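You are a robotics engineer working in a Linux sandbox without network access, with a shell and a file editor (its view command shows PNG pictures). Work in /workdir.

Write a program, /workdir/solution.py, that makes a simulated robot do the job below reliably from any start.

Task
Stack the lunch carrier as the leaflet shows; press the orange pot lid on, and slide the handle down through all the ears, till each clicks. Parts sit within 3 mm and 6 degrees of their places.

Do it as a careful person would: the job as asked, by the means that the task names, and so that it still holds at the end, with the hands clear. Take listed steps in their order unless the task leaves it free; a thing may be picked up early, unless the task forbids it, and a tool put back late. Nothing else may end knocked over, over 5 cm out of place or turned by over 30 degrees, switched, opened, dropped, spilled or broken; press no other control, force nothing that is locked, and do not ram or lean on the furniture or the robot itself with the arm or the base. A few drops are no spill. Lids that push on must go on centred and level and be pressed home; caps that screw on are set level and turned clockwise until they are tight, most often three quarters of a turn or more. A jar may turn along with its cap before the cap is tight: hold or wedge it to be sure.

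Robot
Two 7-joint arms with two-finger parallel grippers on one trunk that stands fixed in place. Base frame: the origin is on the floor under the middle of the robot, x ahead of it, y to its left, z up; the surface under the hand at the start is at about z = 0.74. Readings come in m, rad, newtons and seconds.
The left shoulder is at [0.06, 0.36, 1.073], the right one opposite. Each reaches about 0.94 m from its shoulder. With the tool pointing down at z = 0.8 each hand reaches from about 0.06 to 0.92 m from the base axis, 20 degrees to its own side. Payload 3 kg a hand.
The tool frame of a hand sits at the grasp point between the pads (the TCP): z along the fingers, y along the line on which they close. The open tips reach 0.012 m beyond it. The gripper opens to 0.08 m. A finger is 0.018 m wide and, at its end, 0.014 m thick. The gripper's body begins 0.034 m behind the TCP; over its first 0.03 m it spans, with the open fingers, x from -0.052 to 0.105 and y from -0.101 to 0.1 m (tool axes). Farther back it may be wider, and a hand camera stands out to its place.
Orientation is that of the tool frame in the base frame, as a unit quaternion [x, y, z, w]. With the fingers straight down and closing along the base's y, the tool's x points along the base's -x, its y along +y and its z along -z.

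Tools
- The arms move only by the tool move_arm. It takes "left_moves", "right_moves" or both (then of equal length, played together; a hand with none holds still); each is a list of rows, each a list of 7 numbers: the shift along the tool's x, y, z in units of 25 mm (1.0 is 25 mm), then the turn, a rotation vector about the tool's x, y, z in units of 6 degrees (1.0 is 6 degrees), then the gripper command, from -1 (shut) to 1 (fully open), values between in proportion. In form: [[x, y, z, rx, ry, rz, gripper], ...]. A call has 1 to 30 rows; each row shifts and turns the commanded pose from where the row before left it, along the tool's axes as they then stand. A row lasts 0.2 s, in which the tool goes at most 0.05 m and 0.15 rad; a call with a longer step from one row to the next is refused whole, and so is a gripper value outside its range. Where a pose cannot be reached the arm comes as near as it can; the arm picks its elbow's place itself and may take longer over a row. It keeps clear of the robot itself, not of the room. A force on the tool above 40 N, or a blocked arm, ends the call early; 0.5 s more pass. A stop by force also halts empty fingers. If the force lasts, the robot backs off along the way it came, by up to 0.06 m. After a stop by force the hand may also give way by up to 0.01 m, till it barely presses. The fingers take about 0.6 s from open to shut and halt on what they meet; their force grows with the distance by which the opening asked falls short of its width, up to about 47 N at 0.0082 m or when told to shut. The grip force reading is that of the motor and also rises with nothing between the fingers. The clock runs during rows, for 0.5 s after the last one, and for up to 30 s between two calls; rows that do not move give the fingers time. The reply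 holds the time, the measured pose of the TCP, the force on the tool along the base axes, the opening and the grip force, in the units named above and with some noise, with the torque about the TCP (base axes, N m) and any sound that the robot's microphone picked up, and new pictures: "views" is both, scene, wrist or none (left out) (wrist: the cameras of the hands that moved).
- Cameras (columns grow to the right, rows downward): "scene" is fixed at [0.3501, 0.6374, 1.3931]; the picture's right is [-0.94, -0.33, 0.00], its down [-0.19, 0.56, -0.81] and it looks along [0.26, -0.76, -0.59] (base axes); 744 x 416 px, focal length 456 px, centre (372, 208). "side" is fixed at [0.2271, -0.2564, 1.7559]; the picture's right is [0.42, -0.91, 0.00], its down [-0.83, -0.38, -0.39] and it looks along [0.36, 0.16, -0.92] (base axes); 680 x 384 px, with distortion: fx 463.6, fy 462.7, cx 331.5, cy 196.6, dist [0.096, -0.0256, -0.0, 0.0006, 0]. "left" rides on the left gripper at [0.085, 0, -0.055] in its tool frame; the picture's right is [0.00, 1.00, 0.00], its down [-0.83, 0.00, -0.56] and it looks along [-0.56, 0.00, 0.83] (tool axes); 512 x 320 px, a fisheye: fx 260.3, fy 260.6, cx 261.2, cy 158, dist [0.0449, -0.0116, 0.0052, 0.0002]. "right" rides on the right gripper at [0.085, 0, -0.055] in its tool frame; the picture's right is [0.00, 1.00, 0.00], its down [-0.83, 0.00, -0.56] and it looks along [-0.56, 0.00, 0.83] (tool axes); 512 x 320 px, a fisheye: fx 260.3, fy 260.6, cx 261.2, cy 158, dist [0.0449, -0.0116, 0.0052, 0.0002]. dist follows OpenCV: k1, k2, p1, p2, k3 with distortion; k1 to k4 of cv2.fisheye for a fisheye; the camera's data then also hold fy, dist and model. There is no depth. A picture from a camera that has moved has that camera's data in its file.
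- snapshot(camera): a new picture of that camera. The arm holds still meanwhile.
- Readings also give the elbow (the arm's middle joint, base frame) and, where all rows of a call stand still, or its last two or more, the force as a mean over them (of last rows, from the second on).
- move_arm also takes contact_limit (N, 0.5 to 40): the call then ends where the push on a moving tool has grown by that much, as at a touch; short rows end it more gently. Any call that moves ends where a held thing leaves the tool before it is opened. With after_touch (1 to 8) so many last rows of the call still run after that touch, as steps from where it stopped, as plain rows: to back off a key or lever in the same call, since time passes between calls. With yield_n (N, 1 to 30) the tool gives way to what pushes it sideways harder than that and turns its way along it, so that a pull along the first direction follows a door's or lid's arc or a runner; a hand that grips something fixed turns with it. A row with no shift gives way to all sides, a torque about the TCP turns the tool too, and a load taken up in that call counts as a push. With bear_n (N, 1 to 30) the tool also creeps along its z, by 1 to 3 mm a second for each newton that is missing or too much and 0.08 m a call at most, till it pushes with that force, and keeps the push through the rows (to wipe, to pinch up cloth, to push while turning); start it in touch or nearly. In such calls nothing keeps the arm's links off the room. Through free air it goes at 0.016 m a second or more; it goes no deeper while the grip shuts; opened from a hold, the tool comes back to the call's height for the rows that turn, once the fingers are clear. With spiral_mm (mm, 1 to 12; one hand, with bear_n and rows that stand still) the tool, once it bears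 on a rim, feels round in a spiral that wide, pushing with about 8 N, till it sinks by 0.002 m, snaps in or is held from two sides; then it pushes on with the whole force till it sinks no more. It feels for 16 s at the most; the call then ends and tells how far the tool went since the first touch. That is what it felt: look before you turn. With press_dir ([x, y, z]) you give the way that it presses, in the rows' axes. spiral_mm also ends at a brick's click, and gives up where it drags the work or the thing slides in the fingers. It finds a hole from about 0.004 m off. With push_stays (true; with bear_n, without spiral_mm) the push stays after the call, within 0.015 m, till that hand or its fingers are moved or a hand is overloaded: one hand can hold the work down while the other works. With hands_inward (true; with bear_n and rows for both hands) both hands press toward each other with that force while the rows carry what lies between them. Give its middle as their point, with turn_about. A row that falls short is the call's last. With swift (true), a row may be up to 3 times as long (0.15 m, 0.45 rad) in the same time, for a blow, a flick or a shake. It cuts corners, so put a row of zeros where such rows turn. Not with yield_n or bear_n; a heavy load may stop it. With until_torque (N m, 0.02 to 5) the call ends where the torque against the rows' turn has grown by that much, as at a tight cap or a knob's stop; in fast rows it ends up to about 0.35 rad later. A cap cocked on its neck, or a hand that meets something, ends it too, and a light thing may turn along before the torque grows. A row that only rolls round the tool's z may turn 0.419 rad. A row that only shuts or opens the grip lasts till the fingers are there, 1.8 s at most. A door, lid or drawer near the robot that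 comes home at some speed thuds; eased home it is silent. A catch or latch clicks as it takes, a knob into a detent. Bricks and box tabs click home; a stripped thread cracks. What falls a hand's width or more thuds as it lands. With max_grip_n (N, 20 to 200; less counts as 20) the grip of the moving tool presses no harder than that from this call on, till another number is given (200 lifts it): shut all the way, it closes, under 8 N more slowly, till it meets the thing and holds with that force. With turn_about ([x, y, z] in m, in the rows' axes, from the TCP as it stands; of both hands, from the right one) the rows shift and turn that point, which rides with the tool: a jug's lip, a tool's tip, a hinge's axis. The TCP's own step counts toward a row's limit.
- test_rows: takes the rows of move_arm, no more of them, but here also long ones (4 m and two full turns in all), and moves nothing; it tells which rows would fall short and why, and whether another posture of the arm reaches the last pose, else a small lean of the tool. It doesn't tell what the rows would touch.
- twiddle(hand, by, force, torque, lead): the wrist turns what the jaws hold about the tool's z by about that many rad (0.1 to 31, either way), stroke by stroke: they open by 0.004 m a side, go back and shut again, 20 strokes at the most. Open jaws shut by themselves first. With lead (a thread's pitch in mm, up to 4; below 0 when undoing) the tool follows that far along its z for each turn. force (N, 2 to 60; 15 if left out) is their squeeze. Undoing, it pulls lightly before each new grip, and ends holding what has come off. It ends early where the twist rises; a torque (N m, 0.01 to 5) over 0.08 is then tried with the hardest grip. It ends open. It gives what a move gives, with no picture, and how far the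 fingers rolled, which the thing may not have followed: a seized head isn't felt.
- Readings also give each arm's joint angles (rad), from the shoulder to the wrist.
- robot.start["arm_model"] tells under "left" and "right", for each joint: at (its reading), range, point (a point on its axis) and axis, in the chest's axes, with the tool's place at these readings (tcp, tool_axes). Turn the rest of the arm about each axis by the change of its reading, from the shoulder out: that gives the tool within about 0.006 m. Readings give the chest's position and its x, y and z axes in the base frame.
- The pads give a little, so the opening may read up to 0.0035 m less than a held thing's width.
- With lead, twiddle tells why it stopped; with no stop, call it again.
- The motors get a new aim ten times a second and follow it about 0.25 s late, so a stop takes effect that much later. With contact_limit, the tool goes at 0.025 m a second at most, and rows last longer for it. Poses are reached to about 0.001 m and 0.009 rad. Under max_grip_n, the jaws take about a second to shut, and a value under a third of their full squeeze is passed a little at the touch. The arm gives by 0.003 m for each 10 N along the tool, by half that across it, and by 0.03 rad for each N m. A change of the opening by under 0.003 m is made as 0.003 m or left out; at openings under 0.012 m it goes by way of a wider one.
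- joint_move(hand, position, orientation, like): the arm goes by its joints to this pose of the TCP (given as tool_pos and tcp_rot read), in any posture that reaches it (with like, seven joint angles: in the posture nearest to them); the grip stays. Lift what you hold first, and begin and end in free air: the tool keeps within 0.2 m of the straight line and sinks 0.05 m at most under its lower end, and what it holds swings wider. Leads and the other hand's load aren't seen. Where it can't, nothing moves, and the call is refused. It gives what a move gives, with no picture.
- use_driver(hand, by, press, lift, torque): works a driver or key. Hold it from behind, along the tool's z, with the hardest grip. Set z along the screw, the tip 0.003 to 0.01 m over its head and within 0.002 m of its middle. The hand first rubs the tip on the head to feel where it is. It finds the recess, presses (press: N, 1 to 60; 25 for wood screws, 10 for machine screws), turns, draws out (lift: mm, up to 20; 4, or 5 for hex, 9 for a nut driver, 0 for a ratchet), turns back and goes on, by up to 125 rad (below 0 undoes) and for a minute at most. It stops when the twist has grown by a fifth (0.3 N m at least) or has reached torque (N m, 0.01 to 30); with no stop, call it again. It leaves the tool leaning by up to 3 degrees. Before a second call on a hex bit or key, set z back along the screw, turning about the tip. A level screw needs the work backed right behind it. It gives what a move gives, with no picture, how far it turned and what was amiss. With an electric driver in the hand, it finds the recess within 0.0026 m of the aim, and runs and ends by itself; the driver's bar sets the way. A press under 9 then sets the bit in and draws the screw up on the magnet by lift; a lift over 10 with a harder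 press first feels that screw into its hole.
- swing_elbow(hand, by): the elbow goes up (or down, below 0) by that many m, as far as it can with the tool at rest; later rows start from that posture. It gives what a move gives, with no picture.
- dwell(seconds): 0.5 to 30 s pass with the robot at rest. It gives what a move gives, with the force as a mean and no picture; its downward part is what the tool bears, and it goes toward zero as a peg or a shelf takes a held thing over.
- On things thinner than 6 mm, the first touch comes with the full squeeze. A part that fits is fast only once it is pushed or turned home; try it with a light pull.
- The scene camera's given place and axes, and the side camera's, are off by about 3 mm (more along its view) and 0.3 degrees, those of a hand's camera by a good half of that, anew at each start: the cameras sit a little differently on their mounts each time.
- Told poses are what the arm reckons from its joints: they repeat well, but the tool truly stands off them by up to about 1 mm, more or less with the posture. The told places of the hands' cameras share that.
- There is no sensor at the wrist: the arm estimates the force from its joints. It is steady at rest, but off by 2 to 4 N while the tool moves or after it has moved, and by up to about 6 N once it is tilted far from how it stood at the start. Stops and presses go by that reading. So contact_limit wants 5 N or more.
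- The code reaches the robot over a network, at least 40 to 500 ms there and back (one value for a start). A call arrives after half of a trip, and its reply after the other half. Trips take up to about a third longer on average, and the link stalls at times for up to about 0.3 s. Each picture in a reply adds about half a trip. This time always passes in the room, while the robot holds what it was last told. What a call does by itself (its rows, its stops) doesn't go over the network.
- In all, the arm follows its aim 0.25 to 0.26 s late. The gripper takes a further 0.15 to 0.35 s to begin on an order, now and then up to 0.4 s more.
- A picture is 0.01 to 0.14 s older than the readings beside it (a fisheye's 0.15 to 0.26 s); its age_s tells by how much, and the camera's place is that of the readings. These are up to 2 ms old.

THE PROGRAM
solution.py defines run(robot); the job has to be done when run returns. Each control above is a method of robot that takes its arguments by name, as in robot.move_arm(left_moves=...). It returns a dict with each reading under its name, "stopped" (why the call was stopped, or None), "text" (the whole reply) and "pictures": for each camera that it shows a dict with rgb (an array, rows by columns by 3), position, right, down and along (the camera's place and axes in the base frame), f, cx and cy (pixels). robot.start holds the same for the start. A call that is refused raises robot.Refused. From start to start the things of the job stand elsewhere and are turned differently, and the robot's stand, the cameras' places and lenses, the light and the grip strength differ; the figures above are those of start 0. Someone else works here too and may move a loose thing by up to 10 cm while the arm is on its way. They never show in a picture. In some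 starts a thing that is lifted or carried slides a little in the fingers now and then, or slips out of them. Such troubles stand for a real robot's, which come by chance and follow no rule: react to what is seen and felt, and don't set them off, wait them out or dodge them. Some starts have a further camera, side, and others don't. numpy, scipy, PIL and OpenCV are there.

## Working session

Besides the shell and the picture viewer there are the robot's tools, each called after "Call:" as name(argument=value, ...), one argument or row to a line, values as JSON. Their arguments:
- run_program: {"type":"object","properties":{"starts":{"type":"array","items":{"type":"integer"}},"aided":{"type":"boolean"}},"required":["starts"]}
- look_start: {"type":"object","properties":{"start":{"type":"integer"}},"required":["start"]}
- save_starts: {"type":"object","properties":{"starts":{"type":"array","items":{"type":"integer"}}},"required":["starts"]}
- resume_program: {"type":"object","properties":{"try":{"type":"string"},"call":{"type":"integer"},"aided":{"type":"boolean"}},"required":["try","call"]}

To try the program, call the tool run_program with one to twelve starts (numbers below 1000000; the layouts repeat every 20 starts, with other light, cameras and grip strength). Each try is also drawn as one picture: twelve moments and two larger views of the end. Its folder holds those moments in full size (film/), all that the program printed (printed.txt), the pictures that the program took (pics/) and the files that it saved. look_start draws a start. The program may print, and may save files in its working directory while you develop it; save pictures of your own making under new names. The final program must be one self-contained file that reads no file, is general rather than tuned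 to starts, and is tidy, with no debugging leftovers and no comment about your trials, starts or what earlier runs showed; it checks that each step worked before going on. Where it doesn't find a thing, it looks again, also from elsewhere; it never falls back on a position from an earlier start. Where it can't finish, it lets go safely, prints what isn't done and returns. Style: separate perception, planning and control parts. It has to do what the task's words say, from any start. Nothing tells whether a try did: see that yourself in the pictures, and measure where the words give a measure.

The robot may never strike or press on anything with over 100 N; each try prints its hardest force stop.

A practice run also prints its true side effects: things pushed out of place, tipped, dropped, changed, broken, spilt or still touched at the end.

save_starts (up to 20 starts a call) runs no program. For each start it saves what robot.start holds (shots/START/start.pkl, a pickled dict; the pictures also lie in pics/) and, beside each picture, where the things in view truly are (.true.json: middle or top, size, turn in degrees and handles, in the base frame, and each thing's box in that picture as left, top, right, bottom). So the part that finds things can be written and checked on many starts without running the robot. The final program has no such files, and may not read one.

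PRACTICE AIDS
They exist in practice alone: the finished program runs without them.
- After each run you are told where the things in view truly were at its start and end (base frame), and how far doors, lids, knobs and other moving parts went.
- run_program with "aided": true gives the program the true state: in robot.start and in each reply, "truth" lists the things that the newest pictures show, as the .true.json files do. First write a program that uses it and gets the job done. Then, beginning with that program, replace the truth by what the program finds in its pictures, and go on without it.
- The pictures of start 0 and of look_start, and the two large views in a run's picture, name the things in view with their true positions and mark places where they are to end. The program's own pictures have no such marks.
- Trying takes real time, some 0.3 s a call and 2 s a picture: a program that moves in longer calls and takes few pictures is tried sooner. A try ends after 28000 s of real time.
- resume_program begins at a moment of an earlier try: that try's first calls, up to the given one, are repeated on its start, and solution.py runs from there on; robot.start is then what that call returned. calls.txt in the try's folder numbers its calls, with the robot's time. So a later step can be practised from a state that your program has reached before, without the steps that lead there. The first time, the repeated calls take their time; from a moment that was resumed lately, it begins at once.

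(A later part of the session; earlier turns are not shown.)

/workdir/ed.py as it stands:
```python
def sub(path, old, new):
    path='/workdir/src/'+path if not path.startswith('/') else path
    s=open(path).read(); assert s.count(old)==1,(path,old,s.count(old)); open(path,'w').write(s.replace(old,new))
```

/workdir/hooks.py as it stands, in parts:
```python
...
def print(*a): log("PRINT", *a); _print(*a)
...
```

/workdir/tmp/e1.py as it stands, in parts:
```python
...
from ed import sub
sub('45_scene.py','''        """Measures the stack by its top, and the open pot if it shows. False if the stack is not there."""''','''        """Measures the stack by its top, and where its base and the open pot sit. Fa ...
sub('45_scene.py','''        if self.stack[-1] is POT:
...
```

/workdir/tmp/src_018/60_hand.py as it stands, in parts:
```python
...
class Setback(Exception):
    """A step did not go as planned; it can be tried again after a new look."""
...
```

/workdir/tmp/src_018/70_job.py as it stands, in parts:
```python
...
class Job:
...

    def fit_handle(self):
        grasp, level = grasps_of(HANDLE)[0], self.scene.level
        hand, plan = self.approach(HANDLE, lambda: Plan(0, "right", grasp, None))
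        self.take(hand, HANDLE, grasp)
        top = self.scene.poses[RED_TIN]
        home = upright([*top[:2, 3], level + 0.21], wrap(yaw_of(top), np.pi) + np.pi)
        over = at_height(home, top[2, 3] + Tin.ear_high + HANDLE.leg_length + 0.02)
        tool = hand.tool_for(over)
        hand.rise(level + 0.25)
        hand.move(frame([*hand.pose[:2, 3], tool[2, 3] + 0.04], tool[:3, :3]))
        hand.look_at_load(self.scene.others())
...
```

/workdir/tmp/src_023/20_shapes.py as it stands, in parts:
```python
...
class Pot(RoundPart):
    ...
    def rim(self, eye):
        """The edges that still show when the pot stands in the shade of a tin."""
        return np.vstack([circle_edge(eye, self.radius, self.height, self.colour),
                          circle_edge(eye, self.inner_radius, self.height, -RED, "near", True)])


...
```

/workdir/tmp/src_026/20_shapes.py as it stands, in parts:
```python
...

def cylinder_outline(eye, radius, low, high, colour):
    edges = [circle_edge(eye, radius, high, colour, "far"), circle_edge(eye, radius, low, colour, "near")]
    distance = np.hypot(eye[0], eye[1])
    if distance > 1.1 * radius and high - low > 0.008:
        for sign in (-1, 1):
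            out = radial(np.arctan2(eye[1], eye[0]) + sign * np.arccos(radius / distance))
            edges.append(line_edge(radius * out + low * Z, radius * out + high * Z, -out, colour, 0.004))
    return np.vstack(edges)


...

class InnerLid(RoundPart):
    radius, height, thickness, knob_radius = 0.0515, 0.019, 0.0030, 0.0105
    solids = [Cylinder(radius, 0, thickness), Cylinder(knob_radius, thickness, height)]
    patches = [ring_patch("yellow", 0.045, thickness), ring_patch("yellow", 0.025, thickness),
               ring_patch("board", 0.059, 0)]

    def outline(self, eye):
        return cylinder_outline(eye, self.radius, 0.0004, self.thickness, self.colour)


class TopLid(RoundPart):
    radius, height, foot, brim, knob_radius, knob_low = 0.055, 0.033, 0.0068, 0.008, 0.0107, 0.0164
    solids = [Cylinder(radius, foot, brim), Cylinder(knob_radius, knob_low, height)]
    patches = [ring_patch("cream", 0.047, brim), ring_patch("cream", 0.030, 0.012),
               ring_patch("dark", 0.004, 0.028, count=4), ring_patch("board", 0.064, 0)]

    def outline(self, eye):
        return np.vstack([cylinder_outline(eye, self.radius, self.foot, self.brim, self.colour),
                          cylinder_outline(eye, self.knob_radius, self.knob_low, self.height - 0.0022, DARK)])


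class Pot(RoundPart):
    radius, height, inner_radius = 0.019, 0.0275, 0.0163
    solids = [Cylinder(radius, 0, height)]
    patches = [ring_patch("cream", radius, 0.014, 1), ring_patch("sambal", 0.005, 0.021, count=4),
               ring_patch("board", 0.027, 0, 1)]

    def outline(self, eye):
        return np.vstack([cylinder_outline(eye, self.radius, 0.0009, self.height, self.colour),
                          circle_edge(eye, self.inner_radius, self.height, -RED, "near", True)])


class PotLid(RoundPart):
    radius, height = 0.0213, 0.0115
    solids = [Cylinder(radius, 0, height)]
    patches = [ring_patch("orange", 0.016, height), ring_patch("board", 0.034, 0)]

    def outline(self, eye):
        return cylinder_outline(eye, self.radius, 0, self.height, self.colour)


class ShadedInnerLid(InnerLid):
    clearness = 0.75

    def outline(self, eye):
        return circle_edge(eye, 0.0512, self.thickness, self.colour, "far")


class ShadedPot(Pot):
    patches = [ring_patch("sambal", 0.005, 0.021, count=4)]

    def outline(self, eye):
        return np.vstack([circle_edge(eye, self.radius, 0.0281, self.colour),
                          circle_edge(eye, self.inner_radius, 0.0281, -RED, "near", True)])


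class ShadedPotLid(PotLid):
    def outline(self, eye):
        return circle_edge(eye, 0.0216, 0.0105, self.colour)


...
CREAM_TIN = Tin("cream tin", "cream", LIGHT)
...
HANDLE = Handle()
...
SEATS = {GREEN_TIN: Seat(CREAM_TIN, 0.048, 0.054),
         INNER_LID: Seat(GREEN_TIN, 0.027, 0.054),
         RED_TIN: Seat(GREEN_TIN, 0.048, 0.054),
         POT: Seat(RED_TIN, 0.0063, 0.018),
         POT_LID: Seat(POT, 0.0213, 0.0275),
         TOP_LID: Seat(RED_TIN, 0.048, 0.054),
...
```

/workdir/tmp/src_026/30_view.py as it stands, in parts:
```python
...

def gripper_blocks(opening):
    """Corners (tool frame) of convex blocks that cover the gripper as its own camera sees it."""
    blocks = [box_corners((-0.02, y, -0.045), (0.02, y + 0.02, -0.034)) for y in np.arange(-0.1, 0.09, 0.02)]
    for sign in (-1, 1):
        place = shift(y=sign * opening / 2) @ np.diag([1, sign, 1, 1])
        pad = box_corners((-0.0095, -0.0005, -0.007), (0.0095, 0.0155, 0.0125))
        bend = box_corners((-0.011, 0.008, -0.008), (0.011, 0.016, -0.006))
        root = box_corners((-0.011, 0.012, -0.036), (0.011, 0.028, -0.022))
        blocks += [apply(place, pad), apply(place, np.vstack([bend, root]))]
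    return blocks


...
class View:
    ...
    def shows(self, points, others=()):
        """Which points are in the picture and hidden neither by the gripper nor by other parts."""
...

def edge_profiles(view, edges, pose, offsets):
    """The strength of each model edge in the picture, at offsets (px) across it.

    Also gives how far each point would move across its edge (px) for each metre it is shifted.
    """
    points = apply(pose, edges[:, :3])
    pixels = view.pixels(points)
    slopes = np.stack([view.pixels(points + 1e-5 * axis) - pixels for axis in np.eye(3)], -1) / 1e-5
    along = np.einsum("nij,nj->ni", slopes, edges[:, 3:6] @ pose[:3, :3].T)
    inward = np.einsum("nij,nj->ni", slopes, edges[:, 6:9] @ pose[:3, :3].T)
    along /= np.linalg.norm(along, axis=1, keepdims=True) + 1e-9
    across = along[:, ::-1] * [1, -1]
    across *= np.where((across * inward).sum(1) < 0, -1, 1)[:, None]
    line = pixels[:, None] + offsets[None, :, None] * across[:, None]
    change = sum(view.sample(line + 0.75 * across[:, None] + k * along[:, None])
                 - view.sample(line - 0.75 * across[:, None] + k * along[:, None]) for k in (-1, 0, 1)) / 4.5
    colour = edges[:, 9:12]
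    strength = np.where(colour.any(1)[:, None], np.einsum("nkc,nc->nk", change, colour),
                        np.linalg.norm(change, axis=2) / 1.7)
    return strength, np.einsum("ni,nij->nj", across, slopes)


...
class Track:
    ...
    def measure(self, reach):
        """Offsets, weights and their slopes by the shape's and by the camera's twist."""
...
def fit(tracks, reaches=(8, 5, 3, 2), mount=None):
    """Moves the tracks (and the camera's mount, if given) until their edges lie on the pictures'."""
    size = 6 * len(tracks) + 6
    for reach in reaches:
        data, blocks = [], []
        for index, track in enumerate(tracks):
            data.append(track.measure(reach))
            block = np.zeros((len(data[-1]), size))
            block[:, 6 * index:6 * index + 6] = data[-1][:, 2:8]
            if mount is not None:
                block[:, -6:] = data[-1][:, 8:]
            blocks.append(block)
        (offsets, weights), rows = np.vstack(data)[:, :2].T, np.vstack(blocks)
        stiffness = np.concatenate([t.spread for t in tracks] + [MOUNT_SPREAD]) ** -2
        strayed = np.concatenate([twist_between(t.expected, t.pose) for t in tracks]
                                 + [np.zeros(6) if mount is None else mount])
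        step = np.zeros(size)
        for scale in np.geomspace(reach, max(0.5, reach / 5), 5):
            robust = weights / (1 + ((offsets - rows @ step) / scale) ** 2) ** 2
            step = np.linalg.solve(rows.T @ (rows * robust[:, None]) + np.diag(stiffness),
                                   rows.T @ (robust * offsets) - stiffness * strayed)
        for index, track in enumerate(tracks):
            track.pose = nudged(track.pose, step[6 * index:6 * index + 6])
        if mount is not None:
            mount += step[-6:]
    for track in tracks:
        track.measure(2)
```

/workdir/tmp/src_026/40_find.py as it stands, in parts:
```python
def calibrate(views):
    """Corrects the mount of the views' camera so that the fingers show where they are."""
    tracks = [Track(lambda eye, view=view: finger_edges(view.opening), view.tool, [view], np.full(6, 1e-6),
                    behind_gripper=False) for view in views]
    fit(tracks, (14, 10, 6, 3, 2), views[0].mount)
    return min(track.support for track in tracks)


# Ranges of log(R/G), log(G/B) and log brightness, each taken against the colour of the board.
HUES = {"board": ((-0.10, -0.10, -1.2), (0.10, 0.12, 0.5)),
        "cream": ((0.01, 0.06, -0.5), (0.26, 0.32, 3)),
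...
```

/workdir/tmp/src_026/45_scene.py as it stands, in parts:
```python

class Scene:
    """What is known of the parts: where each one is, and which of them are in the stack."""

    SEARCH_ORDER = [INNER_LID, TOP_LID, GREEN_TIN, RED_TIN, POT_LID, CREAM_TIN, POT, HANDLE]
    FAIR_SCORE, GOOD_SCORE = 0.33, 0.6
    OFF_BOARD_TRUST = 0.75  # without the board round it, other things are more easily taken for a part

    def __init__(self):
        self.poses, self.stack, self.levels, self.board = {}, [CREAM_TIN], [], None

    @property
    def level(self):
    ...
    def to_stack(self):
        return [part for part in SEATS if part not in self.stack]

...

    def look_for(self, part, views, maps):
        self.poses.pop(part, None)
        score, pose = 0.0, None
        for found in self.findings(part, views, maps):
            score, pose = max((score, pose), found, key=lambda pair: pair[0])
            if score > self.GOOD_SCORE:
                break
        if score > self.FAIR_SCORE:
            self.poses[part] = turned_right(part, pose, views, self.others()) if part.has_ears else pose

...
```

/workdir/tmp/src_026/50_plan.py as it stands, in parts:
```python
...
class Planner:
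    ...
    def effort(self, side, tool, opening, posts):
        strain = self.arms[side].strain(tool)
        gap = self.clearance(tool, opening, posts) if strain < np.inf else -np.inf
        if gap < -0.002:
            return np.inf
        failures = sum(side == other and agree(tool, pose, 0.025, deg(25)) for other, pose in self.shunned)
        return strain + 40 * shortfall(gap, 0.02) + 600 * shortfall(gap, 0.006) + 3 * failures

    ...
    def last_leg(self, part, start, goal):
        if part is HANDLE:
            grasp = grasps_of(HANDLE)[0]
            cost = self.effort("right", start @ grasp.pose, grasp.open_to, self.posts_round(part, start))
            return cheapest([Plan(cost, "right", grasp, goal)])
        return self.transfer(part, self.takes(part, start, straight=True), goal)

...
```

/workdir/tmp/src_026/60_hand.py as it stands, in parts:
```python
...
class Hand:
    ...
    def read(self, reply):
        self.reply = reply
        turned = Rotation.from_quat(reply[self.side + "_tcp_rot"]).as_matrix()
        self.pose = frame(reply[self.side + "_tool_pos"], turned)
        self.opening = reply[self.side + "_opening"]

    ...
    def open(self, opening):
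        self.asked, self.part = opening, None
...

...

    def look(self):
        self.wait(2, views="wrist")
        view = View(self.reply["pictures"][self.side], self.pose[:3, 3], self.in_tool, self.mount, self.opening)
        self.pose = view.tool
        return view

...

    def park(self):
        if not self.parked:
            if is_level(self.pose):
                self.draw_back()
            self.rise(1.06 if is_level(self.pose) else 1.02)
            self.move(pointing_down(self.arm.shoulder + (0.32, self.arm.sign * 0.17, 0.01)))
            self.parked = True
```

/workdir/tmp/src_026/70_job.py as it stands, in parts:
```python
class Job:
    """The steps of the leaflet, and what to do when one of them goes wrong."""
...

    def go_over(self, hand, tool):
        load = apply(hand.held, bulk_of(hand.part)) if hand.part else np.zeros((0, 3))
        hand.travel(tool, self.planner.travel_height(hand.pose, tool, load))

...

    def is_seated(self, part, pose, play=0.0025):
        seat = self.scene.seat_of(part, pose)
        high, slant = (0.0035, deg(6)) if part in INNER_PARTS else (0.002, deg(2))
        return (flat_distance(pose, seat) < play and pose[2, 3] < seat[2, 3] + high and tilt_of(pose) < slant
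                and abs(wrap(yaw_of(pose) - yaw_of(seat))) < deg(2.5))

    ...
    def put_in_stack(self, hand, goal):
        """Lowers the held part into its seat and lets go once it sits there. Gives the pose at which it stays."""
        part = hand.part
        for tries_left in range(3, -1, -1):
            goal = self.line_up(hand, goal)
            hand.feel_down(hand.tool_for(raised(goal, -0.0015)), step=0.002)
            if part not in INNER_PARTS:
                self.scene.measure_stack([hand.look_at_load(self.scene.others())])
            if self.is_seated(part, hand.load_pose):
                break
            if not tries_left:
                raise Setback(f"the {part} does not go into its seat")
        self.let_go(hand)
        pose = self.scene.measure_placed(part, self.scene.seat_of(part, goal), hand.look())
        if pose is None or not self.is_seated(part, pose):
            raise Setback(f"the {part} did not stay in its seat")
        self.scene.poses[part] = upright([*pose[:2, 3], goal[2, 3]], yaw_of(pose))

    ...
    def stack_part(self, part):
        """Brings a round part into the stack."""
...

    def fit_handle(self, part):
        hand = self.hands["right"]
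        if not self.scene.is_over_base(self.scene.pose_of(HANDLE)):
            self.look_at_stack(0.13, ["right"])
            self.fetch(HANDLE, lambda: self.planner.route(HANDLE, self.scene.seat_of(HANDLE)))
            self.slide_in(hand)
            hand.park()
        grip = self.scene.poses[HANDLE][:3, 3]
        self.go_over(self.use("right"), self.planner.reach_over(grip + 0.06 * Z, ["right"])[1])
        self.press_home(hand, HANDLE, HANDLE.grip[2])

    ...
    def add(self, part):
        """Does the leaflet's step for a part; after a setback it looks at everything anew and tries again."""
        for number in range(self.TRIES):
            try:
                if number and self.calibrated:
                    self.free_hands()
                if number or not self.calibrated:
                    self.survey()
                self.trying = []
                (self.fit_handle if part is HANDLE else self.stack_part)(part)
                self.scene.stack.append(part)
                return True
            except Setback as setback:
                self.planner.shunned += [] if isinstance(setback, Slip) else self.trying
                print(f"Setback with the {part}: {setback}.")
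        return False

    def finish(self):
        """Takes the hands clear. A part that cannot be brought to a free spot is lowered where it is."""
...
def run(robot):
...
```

```bash
cd /workdir && cat src/50_plan.py; cat ed.py
```

```text
# =============================================================================
# Planning
# =============================================================================

# pose: the tool in the part's frame; open_to, let_go: openings before and after the hold;
# width: what the opening reads with the part held; force: the limit of the squeeze.
Grasp = namedtuple("Grasp", "pose open_to let_go width force lean", defaults=[0.0])
# One leg of a part's way; `last` is False if the goal is only a halt on the board.
Plan = namedtuple("Plan", "cost side grasp goal last", defaults=[True])

FULL_GRIP, SOFT_GRIP = 200, 20
MOST_SLIDE = 0.02  # how far a part can sink in the fingers and still be held
CAMERA_ROUND_RIM = deg(57.6)  # how far round a tin the camera stands from the fingers on its wall


def grasps_of(part):
    """The ways to hold a part.

    Tins are held by the wall where a flower is in view, and the handle by the top of a leg (the
    first way is the one for sliding it in). The rest is held by the middle, with the hand leaning
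    if a neighbour leaves no room.
    """
    if part is HANDLE:
        return [Grasp(frame((leg * HANDLE.half_span, 0.0067, -0.024), np.array([Z, -X, -Y]).T) @ turn(Z, yaw),
                      0.02, 0.026, 0.0025, FULL_GRIP) for yaw in (0, np.pi) for leg in (1, -1)]
    if part.has_ears:
        return [Grasp(pointing_down(0.0535 * radial(angle) + (part.height - 0.008) * Z, angle - sign * np.pi / 2),
                      0.026, 0.016, 0.0027, FULL_GRIP)
                for angle in deg(np.arange(0, 360, 10)) for sign in (-1, 1)
                if abs(wrap(angle, np.pi)) > deg(38) and abs(wrap(angle + sign * CAMERA_ROUND_RIM, np.pi)) > deg(28)]
    height, *rest = {INNER_LID: (0.018, 0.050, 0.036, 0.021, FULL_GRIP),
                     TOP_LID: (0.030, 0.050, 0.036, 0.021, FULL_GRIP),
                     POT: (0.028, 0.060, 0.045, 0.036, SOFT_GRIP),
                     POT_LID: (0.0138, 0.062, 0.050, 0.043, SOFT_GRIP)}[part]
    return [Grasp(pointing_down((height + 0.003 * (lean != 0)) * Z, yaw) @ turn(Y, lean), *rest, lean)
            for yaw in deg(np.arange(0, 360, 15)) for lean in deg([0, -15, -26, 25, 40])]


def posts_of(part, pose):
    """Upright cylinders that cover a part: rows of x, y, radius and the height of the top."""
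    if part is HANDLE:
        spots = [(x, 0, -z) for x in (-HANDLE.half_span, HANDLE.half_span) for z in np.arange(0, 0.2, 0.016)]
        spots += [(x, 0, 0) for x in np.arange(-0.048, 0.05, 0.016)]
        return np.array([(x, y, 0.010, z + 0.009) for x, y, z in apply(pose, spots)])
    slope = abs(np.sin(tilt_of(pose)))
    posts = [(*pose[:2, 3], s.radius, pose[2, 3] + s.high + slope * s.radius) for s in part.solids]
    if part.has_ears:
        ears = apply(pose, [(sign * 0.059, 0, part.ear_high) for sign in (-1, 1)])
        posts += [(x, y, 0.017, z) for x, y, z in ears]
    return np.array(posts)


def bulk_of(part):
    """Points that span the part, in its own frame."""
    if part is HANDLE:
        return box_corners((-HANDLE.half_span, 0, -HANDLE.leg_length), (HANDLE.half_span, 0, 0))
    return (part.ear_reach if part.has_ears else part.radius) * radial(deg(np.arange(0, 360, 30)))


def lattice(low, high, spacing=0.015):
    """Points all over the faces of a box."""
    axes = [np.linspace(a, b, int(np.ceil((b - a) / spacing)) + 1) for a, b in zip(low, high)]
    points = np.stack(np.meshgrid(*axes), -1).reshape(-1, 3)
    return points[((points == low) | (points == high)).any(1)]


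# The hand without its fingers (tool frame): the body, the box behind it, the camera and the wrist.
PALM = np.vstack([lattice((-0.024, -0.101, -0.050), (0.024, 0.101, -0.034)),
                  lattice((-0.031, -0.101, -0.107), (0.031, 0.101, -0.066), 0.021),
                  lattice((-0.052, -0.017, -0.082), (-0.026, 0.017, -0.044)),
                  lattice((0.024, -0.025, -0.084), (0.113, 0.025, -0.050)),
                  lattice((-0.045, -0.045, -0.190), (0.045, 0.045, -0.107), 0.03)])
FINGER = np.vstack([lattice((-0.009, 0, -0.008), (0.009, 0.015, 0.012), 0.01),
                    lattice((-0.011, 0.008, -0.034), (0.011, 0.027, -0.016), 0.011)])


def hand_points(opening):
    finger = FINGER + opening / 2 * Y
    return np.vstack([PALM, finger, finger * [1, -1, 1]])


class Arm:
    """Where an arm reaches with ease."""

    def __init__(self, side, shoulder):
        self.shoulder, self.sign = np.asarray(shoulder), 1 if side == "left" else -1

    def azimuth(self, tool):
        away = tool[:3, 3] - self.shoulder
        return np.arctan2(away[1], away[0])

    def roll(self, tool):
        """How far a tool that points down is turned from the middle of the wrist's range."""
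        return wrap(yaw_of(tool) - self.azimuth(tool) + self.sign * deg(45))

    def heading(self, tool):
        """The tool's yaw, counted the way that the wrist can turn."""
        if is_level(tool):
            return yaw_of(tool)
        return self.roll(tool) + self.azimuth(tool) - self.sign * deg(45)

    def stretch(self, tool):
        """The distance from the shoulder to the wrist."""
        away = tool[:3, 3] - 0.207 * tool[:3, 2] - self.shoulder
        along = away @ tool[:3, 2]
        return np.hypot(along, np.linalg.norm(away - along * tool[:3, 2]) - 0.088)

    def strain(self, tool):
        """0 for an easy pose, more for an awkward one, and infinite out of reach or near the other hand."""
        stretch = self.stretch(tool)
        if not 0.25 < stretch < 0.705 or abs(self.roll(tool)) > deg(140) or self.sign * tool[1, 3] < -0.32:
            return np.inf
        return 0.3 * (self.heading(tool) - self.azimuth(tool) / 2) ** 2 + 30 * max(0.0, stretch - 0.66)


def is_level(tool):
    """Whether the fingers point sideways rather than down."""
    return tool[2, 2] > -0.5


def shortfall(value, wanted):
    return max(0.0, wanted - value)


def cheapest(plans):
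    return min((plan for plan in plans if plan and plan.cost < np.inf), key=lambda plan: plan.cost, default=None)


class Planner:
    """Chooses hands, grasps and spots."""

    def __init__(self, arms, scene):
        self.arms, self.scene = arms, scene
        self.shunned = []  # the sides and tool poses of plans that went wrong
        self.blocked = []  # posts where something unseen was in the way

    # ---- Room for the hand ----------------------------------------------------------------

    def posts(self, *skipped):
        return np.vstack([np.reshape(self.blocked, (-1, 4))]
                         + [posts_of(*entry) for entry in self.scene.others(*skipped)])

    def posts_round(self, part, pose):
        """What the hand has to keep off when it holds the part there; on the stack, it is above that."""
        on_stack = part is not CREAM_TIN and self.scene.is_over_base(pose)
        return self.posts(part, *(self.scene.stack if on_stack else ()))

    def clearance(self, tool, opening, posts):
        """The gap that the hand keeps when it comes straight down to this pose.

        It also keeps off the board, and off the leaflet, which leans back behind the board.
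        """
        points = apply(tool, hand_points(opening))
        posts = posts[np.linalg.norm(posts[:, :2] - tool[:2, 3], axis=1) - posts[:, 2] < 0.17]
        aside = np.hypot(points[:, :1] - posts[:, 0], points[:, 1:2] - posts[:, 1]) - posts[:, 2]
        heights = points[:, 2] - self.scene.level
        return min(np.maximum(aside, points[:, 2:] - posts[:, 3]).min(initial=0.05), heights[:len(PALM)].min(),
                   (self.scene.board[:, 0, 0].max() + 0.02 + 0.6 * heights - points[:, 0]).min())

    def effort(self, side, tool, opening, posts):
        strain = self.arms[side].strain(tool)
        gap = self.clearance(tool, opening, posts) if strain < np.inf else -np.inf
        if gap < -0.002:
            return np.inf
        failures = sum(side == other and agree(tool, pose, 0.025, deg(25)) for other, pose in self.shunned)
        return strain + 40 * shortfall(gap, 0.02) + 600 * shortfall(gap, 0.006) + 3 * failures

    def hover(self, part, grasp):
        """The tool pose over a grasp from which the part is looked at, clear of all neighbours."""
        pose = self.scene.poses[part]
        posts = self.posts_round(part, pose)
        tools = [raised(pose @ grasp.pose, height) for height in np.arange(0.07, 0.2, 0.02)]
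        return next((tool for tool in tools if self.clearance(tool, grasp.open_to, posts) > 0.015), tools[-1])

    def travel_height(self, start, end, load):
        """How high the tool has to be to pass over everything on a straight way with its load (points)."""
        offsets = np.vstack([np.vstack([hand_points(0.08), load]) @ tool[:3, :3].T for tool in (start, end)])
        posts, way = self.posts(), end[:2, 3] - start[:2, 3]
        share = np.clip((posts[:, :2] - start[:2, 3]) @ way / (way @ way + 1e-9), 0, 1)
        aside = np.linalg.norm(posts[:, :2] - start[:2, 3] - share[:, None] * way, axis=1) - posts[:, 2]
        near = aside < np.linalg.norm(offsets[:, :2], axis=1).max() + 0.02
        highest = max([self.scene.level + Tin.height, *posts[near, 3]])
        return highest - offsets[:, 2].min() + 0.02 + (MOST_SLIDE if len(load) else 0.0)

    # ---- Ways for the parts ---------------------------------------------------------------

    def takes(self, part, start, straight=False):
        """The ways to take the part where it lies; of a part that is the same all round, each hand's best."""
        posts, plans = self.posts_round(part, start), []
        for side in self.arms:
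            ways = [Plan(self.effort(side, start @ grasp.pose, grasp.open_to, posts) + 3 * abs(grasp.lean),
                         side, grasp, start) for grasp in grasps_of(part) if not (straight and grasp.lean)]
            plans += ways if part.has_ears or part is HANDLE else [cheapest(ways)]
        return [plan for plan in plans if plan and plan.cost < np.inf]

    def transfer(self, part, takes, goal):
        """The easiest of the takes for bringing the part to the goal, or None."""
        period = 360 if part is HANDLE else 180 if part.has_ears else 15
        goals, posts = [goal @ turn(Z, yaw) for yaw in deg(np.arange(0, 360, period))], self.posts_round(part, goal)
        return cheapest(take._replace(goal=end, cost=take.cost + self.effort(
            take.side, end @ take.grasp.pose, take.grasp.let_go, posts)) for take in takes for end in goals)

    def free_spots(self, part):
        """Places on the board with room for the part, each with a drawback if it is tight or near the edge."""
        spots, posts = WORK_GRID[::2, ::2].reshape(-1, 2), self.posts(part)
        margins = [cv2.pointPolygonTest(self.scene.board, tuple(spot), True) for spot in spots]
        gaps = (np.linalg.norm(spots[:, None] - posts[:, :2], axis=2) - posts[:, 2]).min(1)
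        gaps -= part.ear_reach if part.has_ears else part.radius
        return [(spot, 60 * shortfall(gap, 0.04) + 60 * shortfall(margin, part.radius + 0.015))
                for spot, gap, margin in zip(spots, gaps, margins) if gap > 0.006 and margin > 0.027]

    def halts(self, part):
        """Poses all over the board in which the part can be left for a while, each with its drawback."""
        if part is HANDLE:
            ahead, y = self.scene.board[:, 0, 0], self.scene.pose_of(CREAM_TIN)[1, 3]
            x = (ahead.min() + ahead.max() - HANDLE.leg_length) / 2
            return [(lying(HANDLE, (x, y - aside, self.scene.level), deg(-90)), 0.0) for aside in (0.22, 0.18)]
        spots = []
        for spot, drawback in sorted(self.free_spots(part), key=lambda pair: pair[1]):
            if all(np.linalg.norm(spot - other) > 0.035 for other, _ in spots):
                spots.append((spot, drawback))
        return [(upright([*spot, self.scene.level], yaw), drawback)
                for spot, drawback in spots for yaw in deg([0, 90] if part.has_ears else [0])]

    def last_leg(self, part, start, goal):
        if part is HANDLE:
            grasp = grasps_of(HANDLE)[0]
            cost = self.effort("right", start @ grasp.pose, grasp.open_to, self.posts_round(part, start))
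            return cheapest([Plan(cost, "right", grasp, goal)])
        return self.transfer(part, self.takes(part, start, straight=True), goal)

    def route(self, part, goal):
        """The next leg of the part's way to the goal: all of it, or to a halt where it is taken anew."""
        start = self.scene.pose_of(part)
        plans = [self.last_leg(part, start, goal)]
        if not plans[0] or plans[0].cost > 5:
            takes = self.takes(part, start)
            for halt, drawback in self.halts(part):
                if cheapest(plans) and cheapest(plans).cost < drawback + 4.5:
                    break
                first = self.transfer(part, takes, halt)
                second = first and self.last_leg(part, halt, goal)
                if second:
                    plans.append(first._replace(cost=first.cost + second.cost + drawback + 3, last=False))
        if not cheapest(plans):
            raise Setback(f"no hand can bring the {part} to its place")
        return cheapest(plans)

    def resting_place(self, side, part, grasp, now):
        """A pose nearby on the board in which this hand can leave the part that it holds."""
        plans = []
        for halt, drawback in self.halts(part):
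            take = Plan(drawback + 10 * flat_distance(halt, now), side, grasp, now)
            plans.append(self.transfer(part, [take], halt))
        if not cheapest(plans):
            raise Setback(f"there is no room to put the {part} down")
        return cheapest(plans).goal

    def base_pose(self):
        """Where the cream tin should stand instead of where it does, or None if it stands well.

        The right hand has to reach it and to pass beside the stack for the other parts, and the
        ears have to point roughly ahead for that hand to bring the handle in from the side.
        """
        now = self.scene.pose_of(CREAM_TIN)
        room = {POT: 0.14, POT_LID: 0.14, GREEN_TIN: 0.16, RED_TIN: 0.17, INNER_LID: 0.16, TOP_LID: 0.16, HANDLE: 0.085}
        neighbours = [(posts_of(part, pose)[:None if part is HANDLE else 1, :2], room[part])
                      for part, pose in self.scene.others(CREAM_TIN)]

        def drawback(spot):
            cramped = sum(shortfall(np.linalg.norm(middles - spot, axis=1).min(), gap) for middles, gap in neighbours)
            stretch = self.arms["right"].stretch(pointing_down([*spot, self.scene.level + 0.03]))
            return 100 * cramped + 300 * shortfall(0.68, stretch)

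        on_board = agree(now, upright([*now[:2, 3], self.scene.level], yaw_of(now)), 0.004, deg(2))
        if on_board and deg(-30) < wrap(yaw_of(now), np.pi) < deg(20) and drawback(now[:2, 3]) < 1:
            return None
        spots = [spot for spot, _ in self.free_spots(CREAM_TIN)
                 if cv2.pointPolygonTest(self.scene.board, tuple(spot), True) > Tin.radius]
        spots += [now[:2, 3]] if on_board else []
        steps = np.linalg.norm(spots - now[:2, 3], axis=1)
        costs = [drawback(spot) + 20 * step + 150 * shortfall(0.042, step) for spot, step in zip(spots, steps)]
        return upright([*spots[np.argmin(costs)], self.scene.level], deg(-5))

    def aim_of(self, part, like):
        """Where to put the part within the play of its seat, so that the stack does not creep off its axis."""
        seat = self.scene.seat_of(part, like)
        if part is POT_LID:
            return seat
        base = self.scene.poses[CREAM_TIN]
        pull = (base - seat)[:2, 3]
        pull *= min(1.0, 0.0008 / (np.linalg.norm(pull) + 1e-9))
        turned = np.clip(wrap(yaw_of(base) - yaw_of(seat), np.pi), deg(-1), deg(1))
        return shift(*pull) @ seat @ turn(Z, turned)

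    def reach_over(self, spot, sides):
        """The hand and the tool pose, fingers down, that reach a spot over the stack most easily."""
        tools = [pointing_down(spot, yaw) for yaw in deg(np.arange(0, 360, 15))]
        return min(((side, tool) for side in sides for tool in tools), key=lambda way: self.arms[way[0]].strain(way[1]))
def sub(path, old, new):
    path='/workdir/src/'+path if not path.startswith('/') else path
    s=open(path).read(); assert s.count(old)==1,(path,old,s.count(old)); open(path,'w').write(s.replace(old,new))
```

```bash
cd /workdir; ls runs | tail -30; cat hooks.py
```

```text
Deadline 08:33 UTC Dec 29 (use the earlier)
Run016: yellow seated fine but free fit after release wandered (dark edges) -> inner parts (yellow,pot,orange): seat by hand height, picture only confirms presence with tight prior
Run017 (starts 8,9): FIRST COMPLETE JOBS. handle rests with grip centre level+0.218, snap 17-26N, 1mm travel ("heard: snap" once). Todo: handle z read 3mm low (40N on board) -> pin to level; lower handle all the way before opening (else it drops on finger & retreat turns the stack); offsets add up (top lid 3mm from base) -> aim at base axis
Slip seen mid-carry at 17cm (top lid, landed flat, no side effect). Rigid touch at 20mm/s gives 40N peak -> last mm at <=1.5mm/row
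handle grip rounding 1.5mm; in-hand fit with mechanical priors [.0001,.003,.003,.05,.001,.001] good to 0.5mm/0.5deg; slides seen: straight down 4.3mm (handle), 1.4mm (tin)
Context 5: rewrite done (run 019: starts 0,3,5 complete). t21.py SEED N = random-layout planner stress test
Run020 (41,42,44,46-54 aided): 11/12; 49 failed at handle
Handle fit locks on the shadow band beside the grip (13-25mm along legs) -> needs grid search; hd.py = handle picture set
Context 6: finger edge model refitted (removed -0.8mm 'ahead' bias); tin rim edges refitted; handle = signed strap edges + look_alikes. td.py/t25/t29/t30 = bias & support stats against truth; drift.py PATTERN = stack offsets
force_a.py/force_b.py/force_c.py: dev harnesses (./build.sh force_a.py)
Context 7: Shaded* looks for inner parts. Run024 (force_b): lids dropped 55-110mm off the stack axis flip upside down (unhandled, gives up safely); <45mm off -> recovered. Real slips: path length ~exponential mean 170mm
024_start6
024_start8
025_start100
025_start101
025_start102
025_start103
025_start104
025_start105
025_start106
025_start107
025_start108
025_start109
025_start110
025_start111
026_start112
026_start113
026_start114
026_start115
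026_start116
026_start117
026_start118
026_start119
026_start120
026_start121
026_start122
026_start123
027_start1
027_start12
027_start18
027_start8


# ---- dev hooks ----
import pickle, sys, traceback
np.set_printoptions(precision=1, suppress=True, linewidth=200)
LOG = []
def log(*a): LOG.append(" ".join(str(x) for x in a))
class Recorder:
    def __init__(s, robot): s.robot = robot; s.start = robot.start; s.Refused = robot.Refused; s.calls = []
    def __getattr__(s, name):
        def call(**k):
            r = getattr(s.robot, name)(**k)
            s.calls.append((name, k, {**r, "pictures": {c: {a: b for a, b in p.items() if a != "rgb"} for c, p in r.get("pictures", {}).items()}}))
            heard = [l for l in r["text"].splitlines() if "heard" in l]
            if r.get("stopped") or heard: log("   #%d" % len(s.calls), str(r.get("stopped"))[:70], *heard)
            return r
        return call
REC = [None]
def ncall(): return len(REC[0].calls)
def _wrap(cls, name, after=None, before=None):
    f = getattr(cls, name)
    def g(*a, **k):
        if before: before(*a)
        r = f(*a, **k)
        if after: after(r, *a)
        return r
    setattr(cls, name, g)
def tw(t): return np.r_[t[:3] * 1000, np.degrees(t[3:])]
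TRACKS = []
_refit = refit
def refit(part, guesses, views, *a):
    t = _refit(part, guesses, views, *a); TRACKS.append((ncall(), part, t, views[-1].load))
    k = [i for i, g in enumerate(guesses) if g[0] is t.expected]
    log("     fit #%d" % ncall(), part, "sup %.2f sh %.2f" % (t.support, t.share), "g", k, "d", tw(twist_between(guesses[0][0], t.pose)), "z %.1f" % (t.pose[2, 3] * 1000)); return t
_search = search
def search(part, places, *a, **k):
    r = _search(part, places, *a, **k)
    if r[0] < 0.7 or k: log("     search", part, "%.2f" % r[0], k, None if r[1] is None else r[1][:3, 3] * 1000)
    return r
for _n in ("survey", "ready_base", "add", "take", "set_down", "put_in_stack", "press_home", "slide_in", "free_hands", "look_at_stack"):
    _wrap(Job, _n, before=lambda s, *a, n=_n: log("#%d" % ncall(), n, *[getattr(x, "side", x) for x in a if isinstance(x, (Hand, RoundPart, Handle))]))
def _off(s, pose):
    b = s.scene.poses[CREAM_TIN]; return np.r_[(pose - b)[:2, 3] * 1000, np.degrees(wrap(yaw_of(pose) - yaw_of(b), np.pi))]
_wrap(Job, "is_seated", lambda r, s, part, pose: log("   seated?", part, r, tw(twist_between(s.scene.seat_of(part, pose), pose)), "from base", _off(s, pose)))
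_wrap(Hand, "feel_down", lambda r, s, t, *a: log("   feel #%d" % ncall(), r, tw(twist_between(t, s.pose)), "F", s.reply[s.side + "_ft_force"], "z %.1f" % (s.pose[2, 3] * 1000)))
_wrap(Hand, "shut", lambda r, s, *a: log("   shut", s.opening, s.reply[s.side + "_grasp_force"]))
_wrap(Scene, "survey", lambda r, s, *a: log("   found level %.1f" % (s.level * 1000), "missing", r))
_wrap(Planner, "route", lambda r, s, part, goal: log("   route", part, "%.1f" % r.cost, r.side, "last" if r.last else "halt", "lean %.0f" % np.degrees(r.grasp.lean), r.goal[:3, 3] * 1000))
_wrap(Scene, "measure_placed", lambda r, s, part, *a: r is None and log("   placed: none"))
_wrap(Scene, "move_stack", before=lambda s, a, b: (flat_distance(a, b) > 0.0015 or abs(wrap(yaw_of(a) - yaw_of(b))) > 0.025) and log("   stack moved", tw(twist_between(a, b))))
_print = print
def print(*a): log("PRINT", *a); _print(*a)
_run = run
def run(robot):
    REC[0] = rec = Recorder(robot)
    try: _run(rec)
    except Exception as e:
        log(traceback.format_exc()); _print("EXC", repr(e), "at call", ncall())
    if type(robot).__name__ != "Replay":
        open("log.txt", "w").write("\n".join(LOG) + "\n"); pickle.dump((robot.start, rec.calls), open("rec.pkl", "wb"))
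```

```bash
cd /workdir && cp -r src tmp/src_027 && python - <<'EOF'
from ed import sub
# --- job
sub('70_job.py', '''def run(robot):
    job = Job(robot)
    for part in SEATS:
        if not job.add(part):
            break
    job.finish()
    left = job.scene.to_stack()
    print("Not done: " + ", ".join(map(str, left)) + "." if left else "The carrier is stacked; pot lid and handle clicked.")
''', '''def run(robot):
    """Stacks the parts one by one, takes the hands clear and says how far it got."""
    job = Job(robot)
    try:
        for part in SEATS:
            if not job.add(part):
                break
    finally:
        job.finish()
        left = ", ".join(map(str, job.scene.to_stack()))
        print(f"Not done: {left}." if left else "The carrier is stacked; the pot lid and the handle clicked.")
''')
sub('70_job.py', '''    def fit_handle(self, part):
        hand''', '''    def fit_handle(self):
        """Slides the handle in, unless it is in the ears already, and presses it down until it clicks."""
        hand''')
sub('70_job.py', '''                (self.fit_handle if part is HANDLE else self.stack_part)(part)
''', '''                if part is HANDLE:
                    self.fit_handle()
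                else:
                    self.stack_part(part)
''')
sub('70_job.py', '''    def go_over(self, hand, tool):
''', '''    def go_over(self, hand, tool):
        """Brings the hand to the tool pose by a way that keeps it and its load above everything."""
''')
sub('70_job.py', '''    def is_seated(self, part, pose, play=0.0025):
''', '''    def is_seated(self, part, pose, play=0.0025):
        """Whether a part at this pose is in its seat: centred, down, level and turned right."""
''')
sub('70_job.py', '''"""Lowers the held part into its seat and lets go once it sits there. Gives the pose at which it stays."""''',
 '''"""Lowers the held part into its seat, lets go once it sits there, and checks that it stays."""''')
# --- hand
sub('60_hand.py', '''    def park(self):
''', '''    def park(self):
        """Takes the hand up and aside, near its shoulder."""
''')
sub('60_hand.py', '''    def look(self):
''', '''    def look(self):
        """A picture of the hand's camera, taken once the arm has settled."""
''')
# --- plan
sub('50_plan.py', '''    def effort(self, side, tool, opening, posts):
''', '''    def effort(self, side, tool, opening, posts):
        """The cost of a tool pose: more if it is awkward, tight or has failed before; infinite if it cannot be."""
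''')
sub('50_plan.py', '''    def last_leg(self, part, start, goal):
''', '''    def last_leg(self, part, start, goal):
        """The easiest way to bring the part to the goal in one hold, or None."""
''')
sub('50_plan.py', '''        spots += [now[:2, 3]] if on_board else []
''', '''        spots += [now[:2, 3]] if on_board else []
        if not spots:
            raise Setback(f"there is no room for the {CREAM_TIN}")
''')
# --- scene
sub('45_scene.py', '''    def look_for(self, part, views, maps):
''', '''    def look_for(self, part, views, maps):
        """Notes the best finding of the part, or forgets the part if none is good enough."""
''')
sub('45_scene.py', '''

class Scene:
''', '''

# ---- What is known of the scene -----------------------------------------------------------

class Scene:
''')
# --- view / find
sub('30_view.py', '''def gripper_blocks(opening):''', '''# ---- Pictures -----------------------------------------------------------------------------

def gripper_blocks(opening):''')
sub('30_view.py', '''def edge_profiles(view, edges, pose, offsets):''', '''# ---- Fitting shapes to edges --------------------------------------------------------------

def edge_profiles(view, edges, pose, offsets):''')
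sub('30_view.py', '''    for track in tracks:
        track.measure(2)


''', '''    for track in tracks:
        track.measure(2)
''')
sub('40_find.py', '''    fit(tracks, (14, 10, 6, 3, 2), views[0].mount)
    return min(track.support for track in tracks)


''', '''    fit(tracks, (14, 10, 6, 3, 2), views[0].mount)


# ---- Finding parts ------------------------------------------------------------------------

''')
# --- shapes
sub('20_shapes.py', '''def cylinder_outline(eye, radius, low, high, colour):
''', '''def cylinder_outline(eye, radius, low, high, colour):
    """The outline of a cylinder on the z axis, seen from above."""
''')
sub('20_shapes.py', '''class InnerLid(RoundPart):
''', '''class InnerLid(RoundPart):
    """A flat disc with a knob."""

''')
sub('20_shapes.py', '''class TopLid(RoundPart):
''', '''class TopLid(RoundPart):
    """A low dome on a foot, with a dark knob."""

''')
sub('20_shapes.py', '''class Pot(RoundPart):
''', '''class Pot(RoundPart):
    """An open pot, filled with red sambal."""

''')
sub('20_shapes.py', '''class PotLid(RoundPart):
''', '''class PotLid(RoundPart):
    """A plain cap that goes over the pot's rim."""

''')
sub('20_shapes.py', '''class ShadedInnerLid(InnerLid):
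''', '''class ShadedInnerLid(InnerLid):
    """The inner lid inside a tin: only its far rim shows."""

''')
sub('20_shapes.py', '''class ShadedPot(Pot):
''', '''class ShadedPot(Pot):
    """The pot inside a tin: only its rim and the sambal show."""

''')
sub('20_shapes.py', '''class ShadedPotLid(PotLid):
''', '''class ShadedPotLid(PotLid):
    """The pot lid inside a tin: only its top shows."""

''')
EOF
grep -n "calibrate(" src/*.py; ./build.sh final; awk 'length>120{print FILENAME": "FNR": "length}' solution.py; python - <<'EOF'
import re
s=open('/workdir/solution.py').read()
print([m.start() for m in re.finditer(r'\n{4,}',s)], len(s.splitlines()))
EOF
python -m pyflakes solution.py 2>/dev/null; grep -n "# ====" -A1 solution.py | grep -v "====" | grep "#"; grep -n "^# ----" solution.py; diff <(cat tmp/src_027/*.py) solution.py | grep -c '^[<>]'
```

```text
src/40_find.py:3:def calibrate(views):
src/70_job.py:46:                calibrate(views[0::2])
src/70_job.py:47:                calibrate(views[1::2])
[] 1754
25-# Geometry
120-# The parts: their measures and the edges that they show to a camera
425-# Perception
1014-# Planning
1319-# Control
428:# ---- Pictures -----------------------------------------------------------------------------
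524:# ---- Fitting shapes to edges --------------------------------------------------------------
639:# ---- Finding parts ------------------------------------------------------------------------
820:# ---- What is known of the scene -----------------------------------------------------------
60
```

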